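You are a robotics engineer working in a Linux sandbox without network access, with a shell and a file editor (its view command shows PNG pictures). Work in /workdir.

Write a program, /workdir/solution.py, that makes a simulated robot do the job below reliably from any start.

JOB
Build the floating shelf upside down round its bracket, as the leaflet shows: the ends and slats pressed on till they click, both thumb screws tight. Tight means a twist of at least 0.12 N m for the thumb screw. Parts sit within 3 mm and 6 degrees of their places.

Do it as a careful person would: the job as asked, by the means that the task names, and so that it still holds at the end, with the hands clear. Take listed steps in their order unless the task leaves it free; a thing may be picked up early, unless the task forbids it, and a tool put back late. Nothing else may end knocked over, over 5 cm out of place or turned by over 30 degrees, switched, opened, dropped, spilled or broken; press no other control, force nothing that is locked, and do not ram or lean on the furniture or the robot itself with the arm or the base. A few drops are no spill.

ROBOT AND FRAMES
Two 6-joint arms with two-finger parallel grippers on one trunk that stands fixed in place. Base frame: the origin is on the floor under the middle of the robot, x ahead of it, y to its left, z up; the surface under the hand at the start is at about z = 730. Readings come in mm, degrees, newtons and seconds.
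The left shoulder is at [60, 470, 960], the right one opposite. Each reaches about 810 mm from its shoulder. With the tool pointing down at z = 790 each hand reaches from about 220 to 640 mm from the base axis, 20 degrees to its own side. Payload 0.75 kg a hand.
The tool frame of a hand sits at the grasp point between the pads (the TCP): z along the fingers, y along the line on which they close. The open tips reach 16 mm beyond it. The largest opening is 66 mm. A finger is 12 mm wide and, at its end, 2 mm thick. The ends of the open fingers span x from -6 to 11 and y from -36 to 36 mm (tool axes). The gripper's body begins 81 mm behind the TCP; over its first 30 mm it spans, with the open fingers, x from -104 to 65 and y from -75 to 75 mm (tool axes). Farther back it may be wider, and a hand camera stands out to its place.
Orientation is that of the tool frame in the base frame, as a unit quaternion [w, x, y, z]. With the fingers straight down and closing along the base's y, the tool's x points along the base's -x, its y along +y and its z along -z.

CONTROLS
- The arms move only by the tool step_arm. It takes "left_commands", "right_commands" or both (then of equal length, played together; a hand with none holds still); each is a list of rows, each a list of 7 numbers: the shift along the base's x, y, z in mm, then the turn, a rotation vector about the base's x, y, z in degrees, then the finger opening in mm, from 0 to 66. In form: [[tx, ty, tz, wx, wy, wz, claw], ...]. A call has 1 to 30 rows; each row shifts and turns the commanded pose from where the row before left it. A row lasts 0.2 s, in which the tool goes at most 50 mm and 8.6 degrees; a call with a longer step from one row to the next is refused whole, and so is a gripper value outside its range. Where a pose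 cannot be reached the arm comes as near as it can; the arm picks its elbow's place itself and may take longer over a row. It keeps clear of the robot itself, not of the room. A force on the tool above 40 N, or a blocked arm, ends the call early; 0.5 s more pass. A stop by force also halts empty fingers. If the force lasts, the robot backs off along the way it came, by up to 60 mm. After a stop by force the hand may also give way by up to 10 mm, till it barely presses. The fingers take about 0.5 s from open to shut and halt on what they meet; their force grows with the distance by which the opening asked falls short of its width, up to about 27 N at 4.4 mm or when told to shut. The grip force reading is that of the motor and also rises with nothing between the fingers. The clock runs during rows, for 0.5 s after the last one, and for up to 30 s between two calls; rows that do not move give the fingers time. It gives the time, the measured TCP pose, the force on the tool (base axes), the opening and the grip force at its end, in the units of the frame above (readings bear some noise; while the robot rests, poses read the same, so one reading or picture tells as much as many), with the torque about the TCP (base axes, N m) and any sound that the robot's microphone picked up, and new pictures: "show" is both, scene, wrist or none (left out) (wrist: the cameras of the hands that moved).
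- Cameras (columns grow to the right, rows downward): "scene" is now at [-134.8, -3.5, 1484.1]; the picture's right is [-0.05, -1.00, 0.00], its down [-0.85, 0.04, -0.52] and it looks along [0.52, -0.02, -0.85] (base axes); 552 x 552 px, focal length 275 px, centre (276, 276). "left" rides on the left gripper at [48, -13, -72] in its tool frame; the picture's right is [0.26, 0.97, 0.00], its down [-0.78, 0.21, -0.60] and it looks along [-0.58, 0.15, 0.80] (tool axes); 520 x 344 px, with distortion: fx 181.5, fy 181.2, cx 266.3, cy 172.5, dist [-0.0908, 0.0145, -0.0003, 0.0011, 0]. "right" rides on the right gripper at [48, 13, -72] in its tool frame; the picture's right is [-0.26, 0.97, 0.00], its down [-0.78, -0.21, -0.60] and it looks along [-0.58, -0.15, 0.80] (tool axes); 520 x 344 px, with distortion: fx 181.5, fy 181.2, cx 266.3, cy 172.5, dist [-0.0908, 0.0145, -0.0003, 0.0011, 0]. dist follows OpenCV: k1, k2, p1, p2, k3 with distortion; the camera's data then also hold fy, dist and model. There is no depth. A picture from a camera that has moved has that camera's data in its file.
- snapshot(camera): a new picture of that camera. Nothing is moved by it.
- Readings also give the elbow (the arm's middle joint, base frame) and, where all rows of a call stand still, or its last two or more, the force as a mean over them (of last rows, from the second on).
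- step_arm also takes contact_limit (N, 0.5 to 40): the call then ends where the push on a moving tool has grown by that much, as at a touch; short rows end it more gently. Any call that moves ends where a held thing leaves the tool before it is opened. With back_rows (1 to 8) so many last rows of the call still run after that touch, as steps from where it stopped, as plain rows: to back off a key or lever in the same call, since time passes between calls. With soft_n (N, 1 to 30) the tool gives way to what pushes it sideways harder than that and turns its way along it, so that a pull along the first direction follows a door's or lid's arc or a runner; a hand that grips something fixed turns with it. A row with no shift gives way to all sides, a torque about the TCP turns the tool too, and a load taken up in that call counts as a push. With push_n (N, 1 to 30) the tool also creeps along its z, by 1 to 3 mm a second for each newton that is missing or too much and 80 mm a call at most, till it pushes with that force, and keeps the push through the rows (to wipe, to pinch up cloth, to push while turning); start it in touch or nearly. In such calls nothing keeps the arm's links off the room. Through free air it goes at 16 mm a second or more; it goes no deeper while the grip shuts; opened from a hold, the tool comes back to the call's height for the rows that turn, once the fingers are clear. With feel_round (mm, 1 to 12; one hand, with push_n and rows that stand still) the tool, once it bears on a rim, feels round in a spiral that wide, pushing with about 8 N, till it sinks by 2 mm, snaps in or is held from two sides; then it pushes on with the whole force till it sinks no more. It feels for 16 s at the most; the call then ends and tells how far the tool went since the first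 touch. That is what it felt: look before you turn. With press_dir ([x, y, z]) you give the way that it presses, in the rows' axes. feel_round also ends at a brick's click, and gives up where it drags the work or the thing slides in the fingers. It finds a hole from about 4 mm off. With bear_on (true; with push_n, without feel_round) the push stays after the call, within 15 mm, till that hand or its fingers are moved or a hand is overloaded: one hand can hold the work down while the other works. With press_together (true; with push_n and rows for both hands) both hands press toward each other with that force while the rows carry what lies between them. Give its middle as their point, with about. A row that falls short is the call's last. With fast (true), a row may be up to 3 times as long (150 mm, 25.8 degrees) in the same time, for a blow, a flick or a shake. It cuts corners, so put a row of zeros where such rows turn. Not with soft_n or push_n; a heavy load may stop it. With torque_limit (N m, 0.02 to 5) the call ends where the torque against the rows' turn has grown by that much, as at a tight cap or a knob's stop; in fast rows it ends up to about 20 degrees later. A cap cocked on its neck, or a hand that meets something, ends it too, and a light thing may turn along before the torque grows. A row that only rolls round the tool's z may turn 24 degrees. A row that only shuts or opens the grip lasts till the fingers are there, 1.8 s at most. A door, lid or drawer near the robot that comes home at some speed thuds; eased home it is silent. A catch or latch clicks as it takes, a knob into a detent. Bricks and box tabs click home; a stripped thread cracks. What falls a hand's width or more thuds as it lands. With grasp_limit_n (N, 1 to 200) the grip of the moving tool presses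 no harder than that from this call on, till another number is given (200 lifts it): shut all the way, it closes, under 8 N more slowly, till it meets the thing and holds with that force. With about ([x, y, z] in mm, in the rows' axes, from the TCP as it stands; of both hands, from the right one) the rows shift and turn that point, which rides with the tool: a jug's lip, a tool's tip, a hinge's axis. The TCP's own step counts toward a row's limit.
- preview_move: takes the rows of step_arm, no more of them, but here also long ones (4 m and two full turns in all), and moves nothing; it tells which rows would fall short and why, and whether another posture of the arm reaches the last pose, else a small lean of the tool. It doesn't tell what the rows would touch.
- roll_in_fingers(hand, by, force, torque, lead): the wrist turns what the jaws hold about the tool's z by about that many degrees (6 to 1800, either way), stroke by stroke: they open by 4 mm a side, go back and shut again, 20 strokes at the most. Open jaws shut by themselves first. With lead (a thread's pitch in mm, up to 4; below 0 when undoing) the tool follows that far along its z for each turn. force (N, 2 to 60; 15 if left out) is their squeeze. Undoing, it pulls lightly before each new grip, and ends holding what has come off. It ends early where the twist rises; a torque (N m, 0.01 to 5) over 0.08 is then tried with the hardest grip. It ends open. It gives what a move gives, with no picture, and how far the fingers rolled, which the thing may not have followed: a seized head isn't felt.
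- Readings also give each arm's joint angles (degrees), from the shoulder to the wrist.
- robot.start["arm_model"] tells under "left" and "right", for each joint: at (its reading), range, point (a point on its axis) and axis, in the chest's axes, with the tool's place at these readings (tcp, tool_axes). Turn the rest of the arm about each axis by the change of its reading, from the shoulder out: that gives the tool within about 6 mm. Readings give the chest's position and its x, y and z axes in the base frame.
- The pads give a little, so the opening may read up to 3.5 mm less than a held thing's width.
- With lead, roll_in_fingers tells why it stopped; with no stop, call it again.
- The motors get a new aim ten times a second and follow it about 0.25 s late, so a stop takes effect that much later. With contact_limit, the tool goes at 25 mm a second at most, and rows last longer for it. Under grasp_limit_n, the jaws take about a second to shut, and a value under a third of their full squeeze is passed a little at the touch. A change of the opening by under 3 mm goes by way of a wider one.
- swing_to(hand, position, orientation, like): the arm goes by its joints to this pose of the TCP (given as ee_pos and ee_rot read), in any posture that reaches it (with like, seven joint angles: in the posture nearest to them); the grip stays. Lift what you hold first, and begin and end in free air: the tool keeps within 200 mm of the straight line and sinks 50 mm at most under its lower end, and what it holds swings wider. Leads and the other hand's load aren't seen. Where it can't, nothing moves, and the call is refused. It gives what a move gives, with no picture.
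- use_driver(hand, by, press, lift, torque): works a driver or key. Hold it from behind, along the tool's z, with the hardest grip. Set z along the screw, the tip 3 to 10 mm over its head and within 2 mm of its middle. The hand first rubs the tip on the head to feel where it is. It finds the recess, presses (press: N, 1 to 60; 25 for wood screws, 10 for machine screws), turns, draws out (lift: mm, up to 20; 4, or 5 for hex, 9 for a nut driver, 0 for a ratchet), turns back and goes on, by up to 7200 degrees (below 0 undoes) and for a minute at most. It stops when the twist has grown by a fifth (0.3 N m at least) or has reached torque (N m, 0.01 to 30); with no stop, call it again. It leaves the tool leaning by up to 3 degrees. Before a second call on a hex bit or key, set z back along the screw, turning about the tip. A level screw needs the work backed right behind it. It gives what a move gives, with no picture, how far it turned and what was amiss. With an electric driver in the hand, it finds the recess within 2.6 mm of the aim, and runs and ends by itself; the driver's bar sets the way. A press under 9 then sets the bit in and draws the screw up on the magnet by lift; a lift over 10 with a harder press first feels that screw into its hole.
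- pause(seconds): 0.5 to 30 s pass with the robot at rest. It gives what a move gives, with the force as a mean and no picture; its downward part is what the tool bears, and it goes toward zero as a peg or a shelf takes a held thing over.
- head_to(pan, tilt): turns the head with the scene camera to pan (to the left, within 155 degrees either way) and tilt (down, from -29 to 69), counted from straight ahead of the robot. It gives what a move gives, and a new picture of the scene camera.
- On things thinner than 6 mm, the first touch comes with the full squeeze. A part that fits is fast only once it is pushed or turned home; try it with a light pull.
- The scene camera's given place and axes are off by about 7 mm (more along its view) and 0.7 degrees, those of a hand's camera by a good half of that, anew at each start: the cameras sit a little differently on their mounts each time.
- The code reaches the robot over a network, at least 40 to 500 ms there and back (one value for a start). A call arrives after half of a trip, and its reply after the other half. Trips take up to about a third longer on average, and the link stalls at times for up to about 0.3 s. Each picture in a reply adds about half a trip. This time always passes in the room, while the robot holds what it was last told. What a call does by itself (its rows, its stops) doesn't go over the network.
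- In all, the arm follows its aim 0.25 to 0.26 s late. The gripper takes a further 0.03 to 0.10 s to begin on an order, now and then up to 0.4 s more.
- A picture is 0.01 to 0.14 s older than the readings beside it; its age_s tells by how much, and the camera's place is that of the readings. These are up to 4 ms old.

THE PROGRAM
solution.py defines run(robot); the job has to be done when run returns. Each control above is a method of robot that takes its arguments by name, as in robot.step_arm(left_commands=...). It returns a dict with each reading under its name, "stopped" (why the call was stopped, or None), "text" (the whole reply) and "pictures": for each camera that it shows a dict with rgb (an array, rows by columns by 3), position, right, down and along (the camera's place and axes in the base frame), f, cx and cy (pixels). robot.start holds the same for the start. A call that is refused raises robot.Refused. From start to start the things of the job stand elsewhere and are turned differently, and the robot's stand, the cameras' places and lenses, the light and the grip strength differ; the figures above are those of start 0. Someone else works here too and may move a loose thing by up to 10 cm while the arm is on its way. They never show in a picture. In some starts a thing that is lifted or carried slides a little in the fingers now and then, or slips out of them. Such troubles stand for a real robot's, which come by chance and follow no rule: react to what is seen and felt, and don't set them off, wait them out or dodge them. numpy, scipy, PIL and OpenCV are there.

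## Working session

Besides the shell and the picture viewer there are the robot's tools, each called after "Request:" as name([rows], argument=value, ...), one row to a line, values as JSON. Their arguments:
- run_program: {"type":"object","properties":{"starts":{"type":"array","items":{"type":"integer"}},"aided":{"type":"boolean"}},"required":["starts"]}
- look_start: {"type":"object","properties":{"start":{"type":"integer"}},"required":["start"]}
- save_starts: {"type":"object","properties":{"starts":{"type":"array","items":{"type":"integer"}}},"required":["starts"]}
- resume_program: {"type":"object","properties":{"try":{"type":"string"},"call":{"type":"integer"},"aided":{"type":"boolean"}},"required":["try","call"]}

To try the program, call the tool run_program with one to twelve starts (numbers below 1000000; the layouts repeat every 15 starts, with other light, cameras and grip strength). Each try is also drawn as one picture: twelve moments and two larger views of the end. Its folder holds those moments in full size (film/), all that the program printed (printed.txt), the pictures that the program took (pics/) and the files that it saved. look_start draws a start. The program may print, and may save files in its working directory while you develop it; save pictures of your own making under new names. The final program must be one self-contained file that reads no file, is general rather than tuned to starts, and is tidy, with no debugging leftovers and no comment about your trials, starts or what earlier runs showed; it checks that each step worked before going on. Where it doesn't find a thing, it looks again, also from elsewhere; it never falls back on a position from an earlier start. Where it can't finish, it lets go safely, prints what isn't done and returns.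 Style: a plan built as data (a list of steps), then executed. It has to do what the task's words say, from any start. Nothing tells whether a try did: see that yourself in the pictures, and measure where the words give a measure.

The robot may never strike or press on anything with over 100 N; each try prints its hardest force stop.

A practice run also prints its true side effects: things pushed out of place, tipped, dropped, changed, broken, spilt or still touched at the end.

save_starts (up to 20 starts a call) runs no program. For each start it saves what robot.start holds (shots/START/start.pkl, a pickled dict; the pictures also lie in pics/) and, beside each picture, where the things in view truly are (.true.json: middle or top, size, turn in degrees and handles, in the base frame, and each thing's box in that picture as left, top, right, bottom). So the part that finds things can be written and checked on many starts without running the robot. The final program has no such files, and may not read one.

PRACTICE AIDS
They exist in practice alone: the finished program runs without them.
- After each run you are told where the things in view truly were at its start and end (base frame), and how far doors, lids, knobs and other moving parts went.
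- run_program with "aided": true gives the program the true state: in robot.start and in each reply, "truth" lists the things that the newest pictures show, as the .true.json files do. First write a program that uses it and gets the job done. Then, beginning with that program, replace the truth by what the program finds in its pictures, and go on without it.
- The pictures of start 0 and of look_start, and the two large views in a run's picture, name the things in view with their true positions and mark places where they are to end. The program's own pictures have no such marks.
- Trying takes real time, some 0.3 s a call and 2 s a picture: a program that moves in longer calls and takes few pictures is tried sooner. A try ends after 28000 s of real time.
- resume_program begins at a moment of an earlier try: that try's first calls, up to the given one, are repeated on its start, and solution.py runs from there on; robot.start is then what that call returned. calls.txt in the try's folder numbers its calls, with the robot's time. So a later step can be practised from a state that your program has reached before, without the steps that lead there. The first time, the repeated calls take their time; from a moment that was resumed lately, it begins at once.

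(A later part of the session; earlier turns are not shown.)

View /workdir/pics/stop618.png

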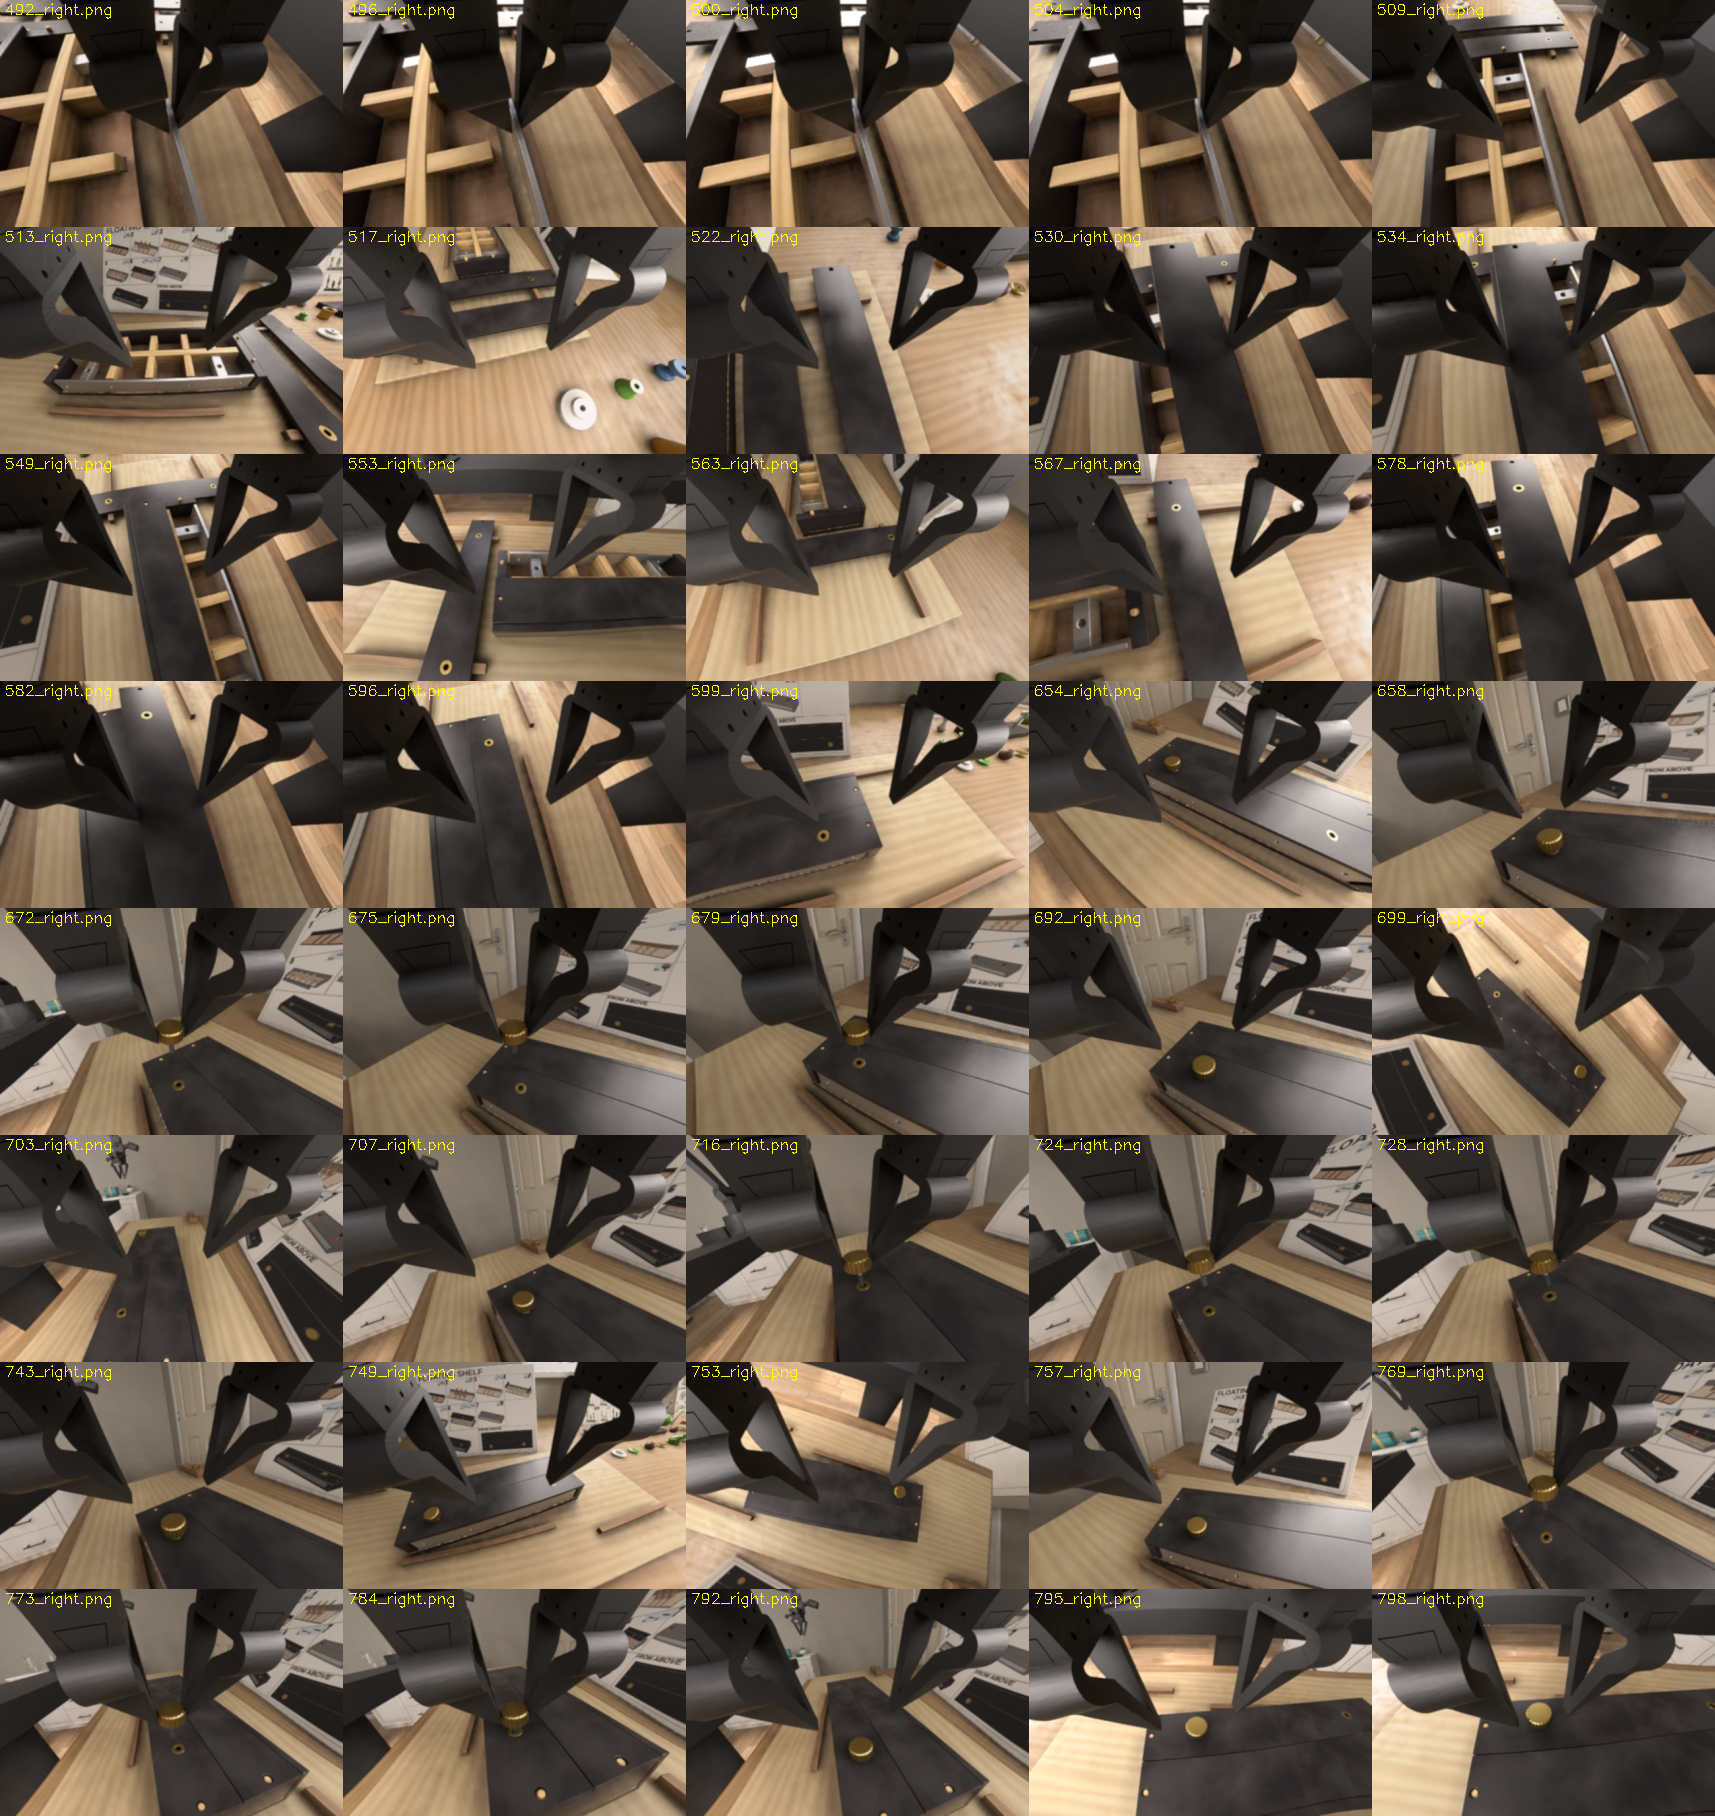

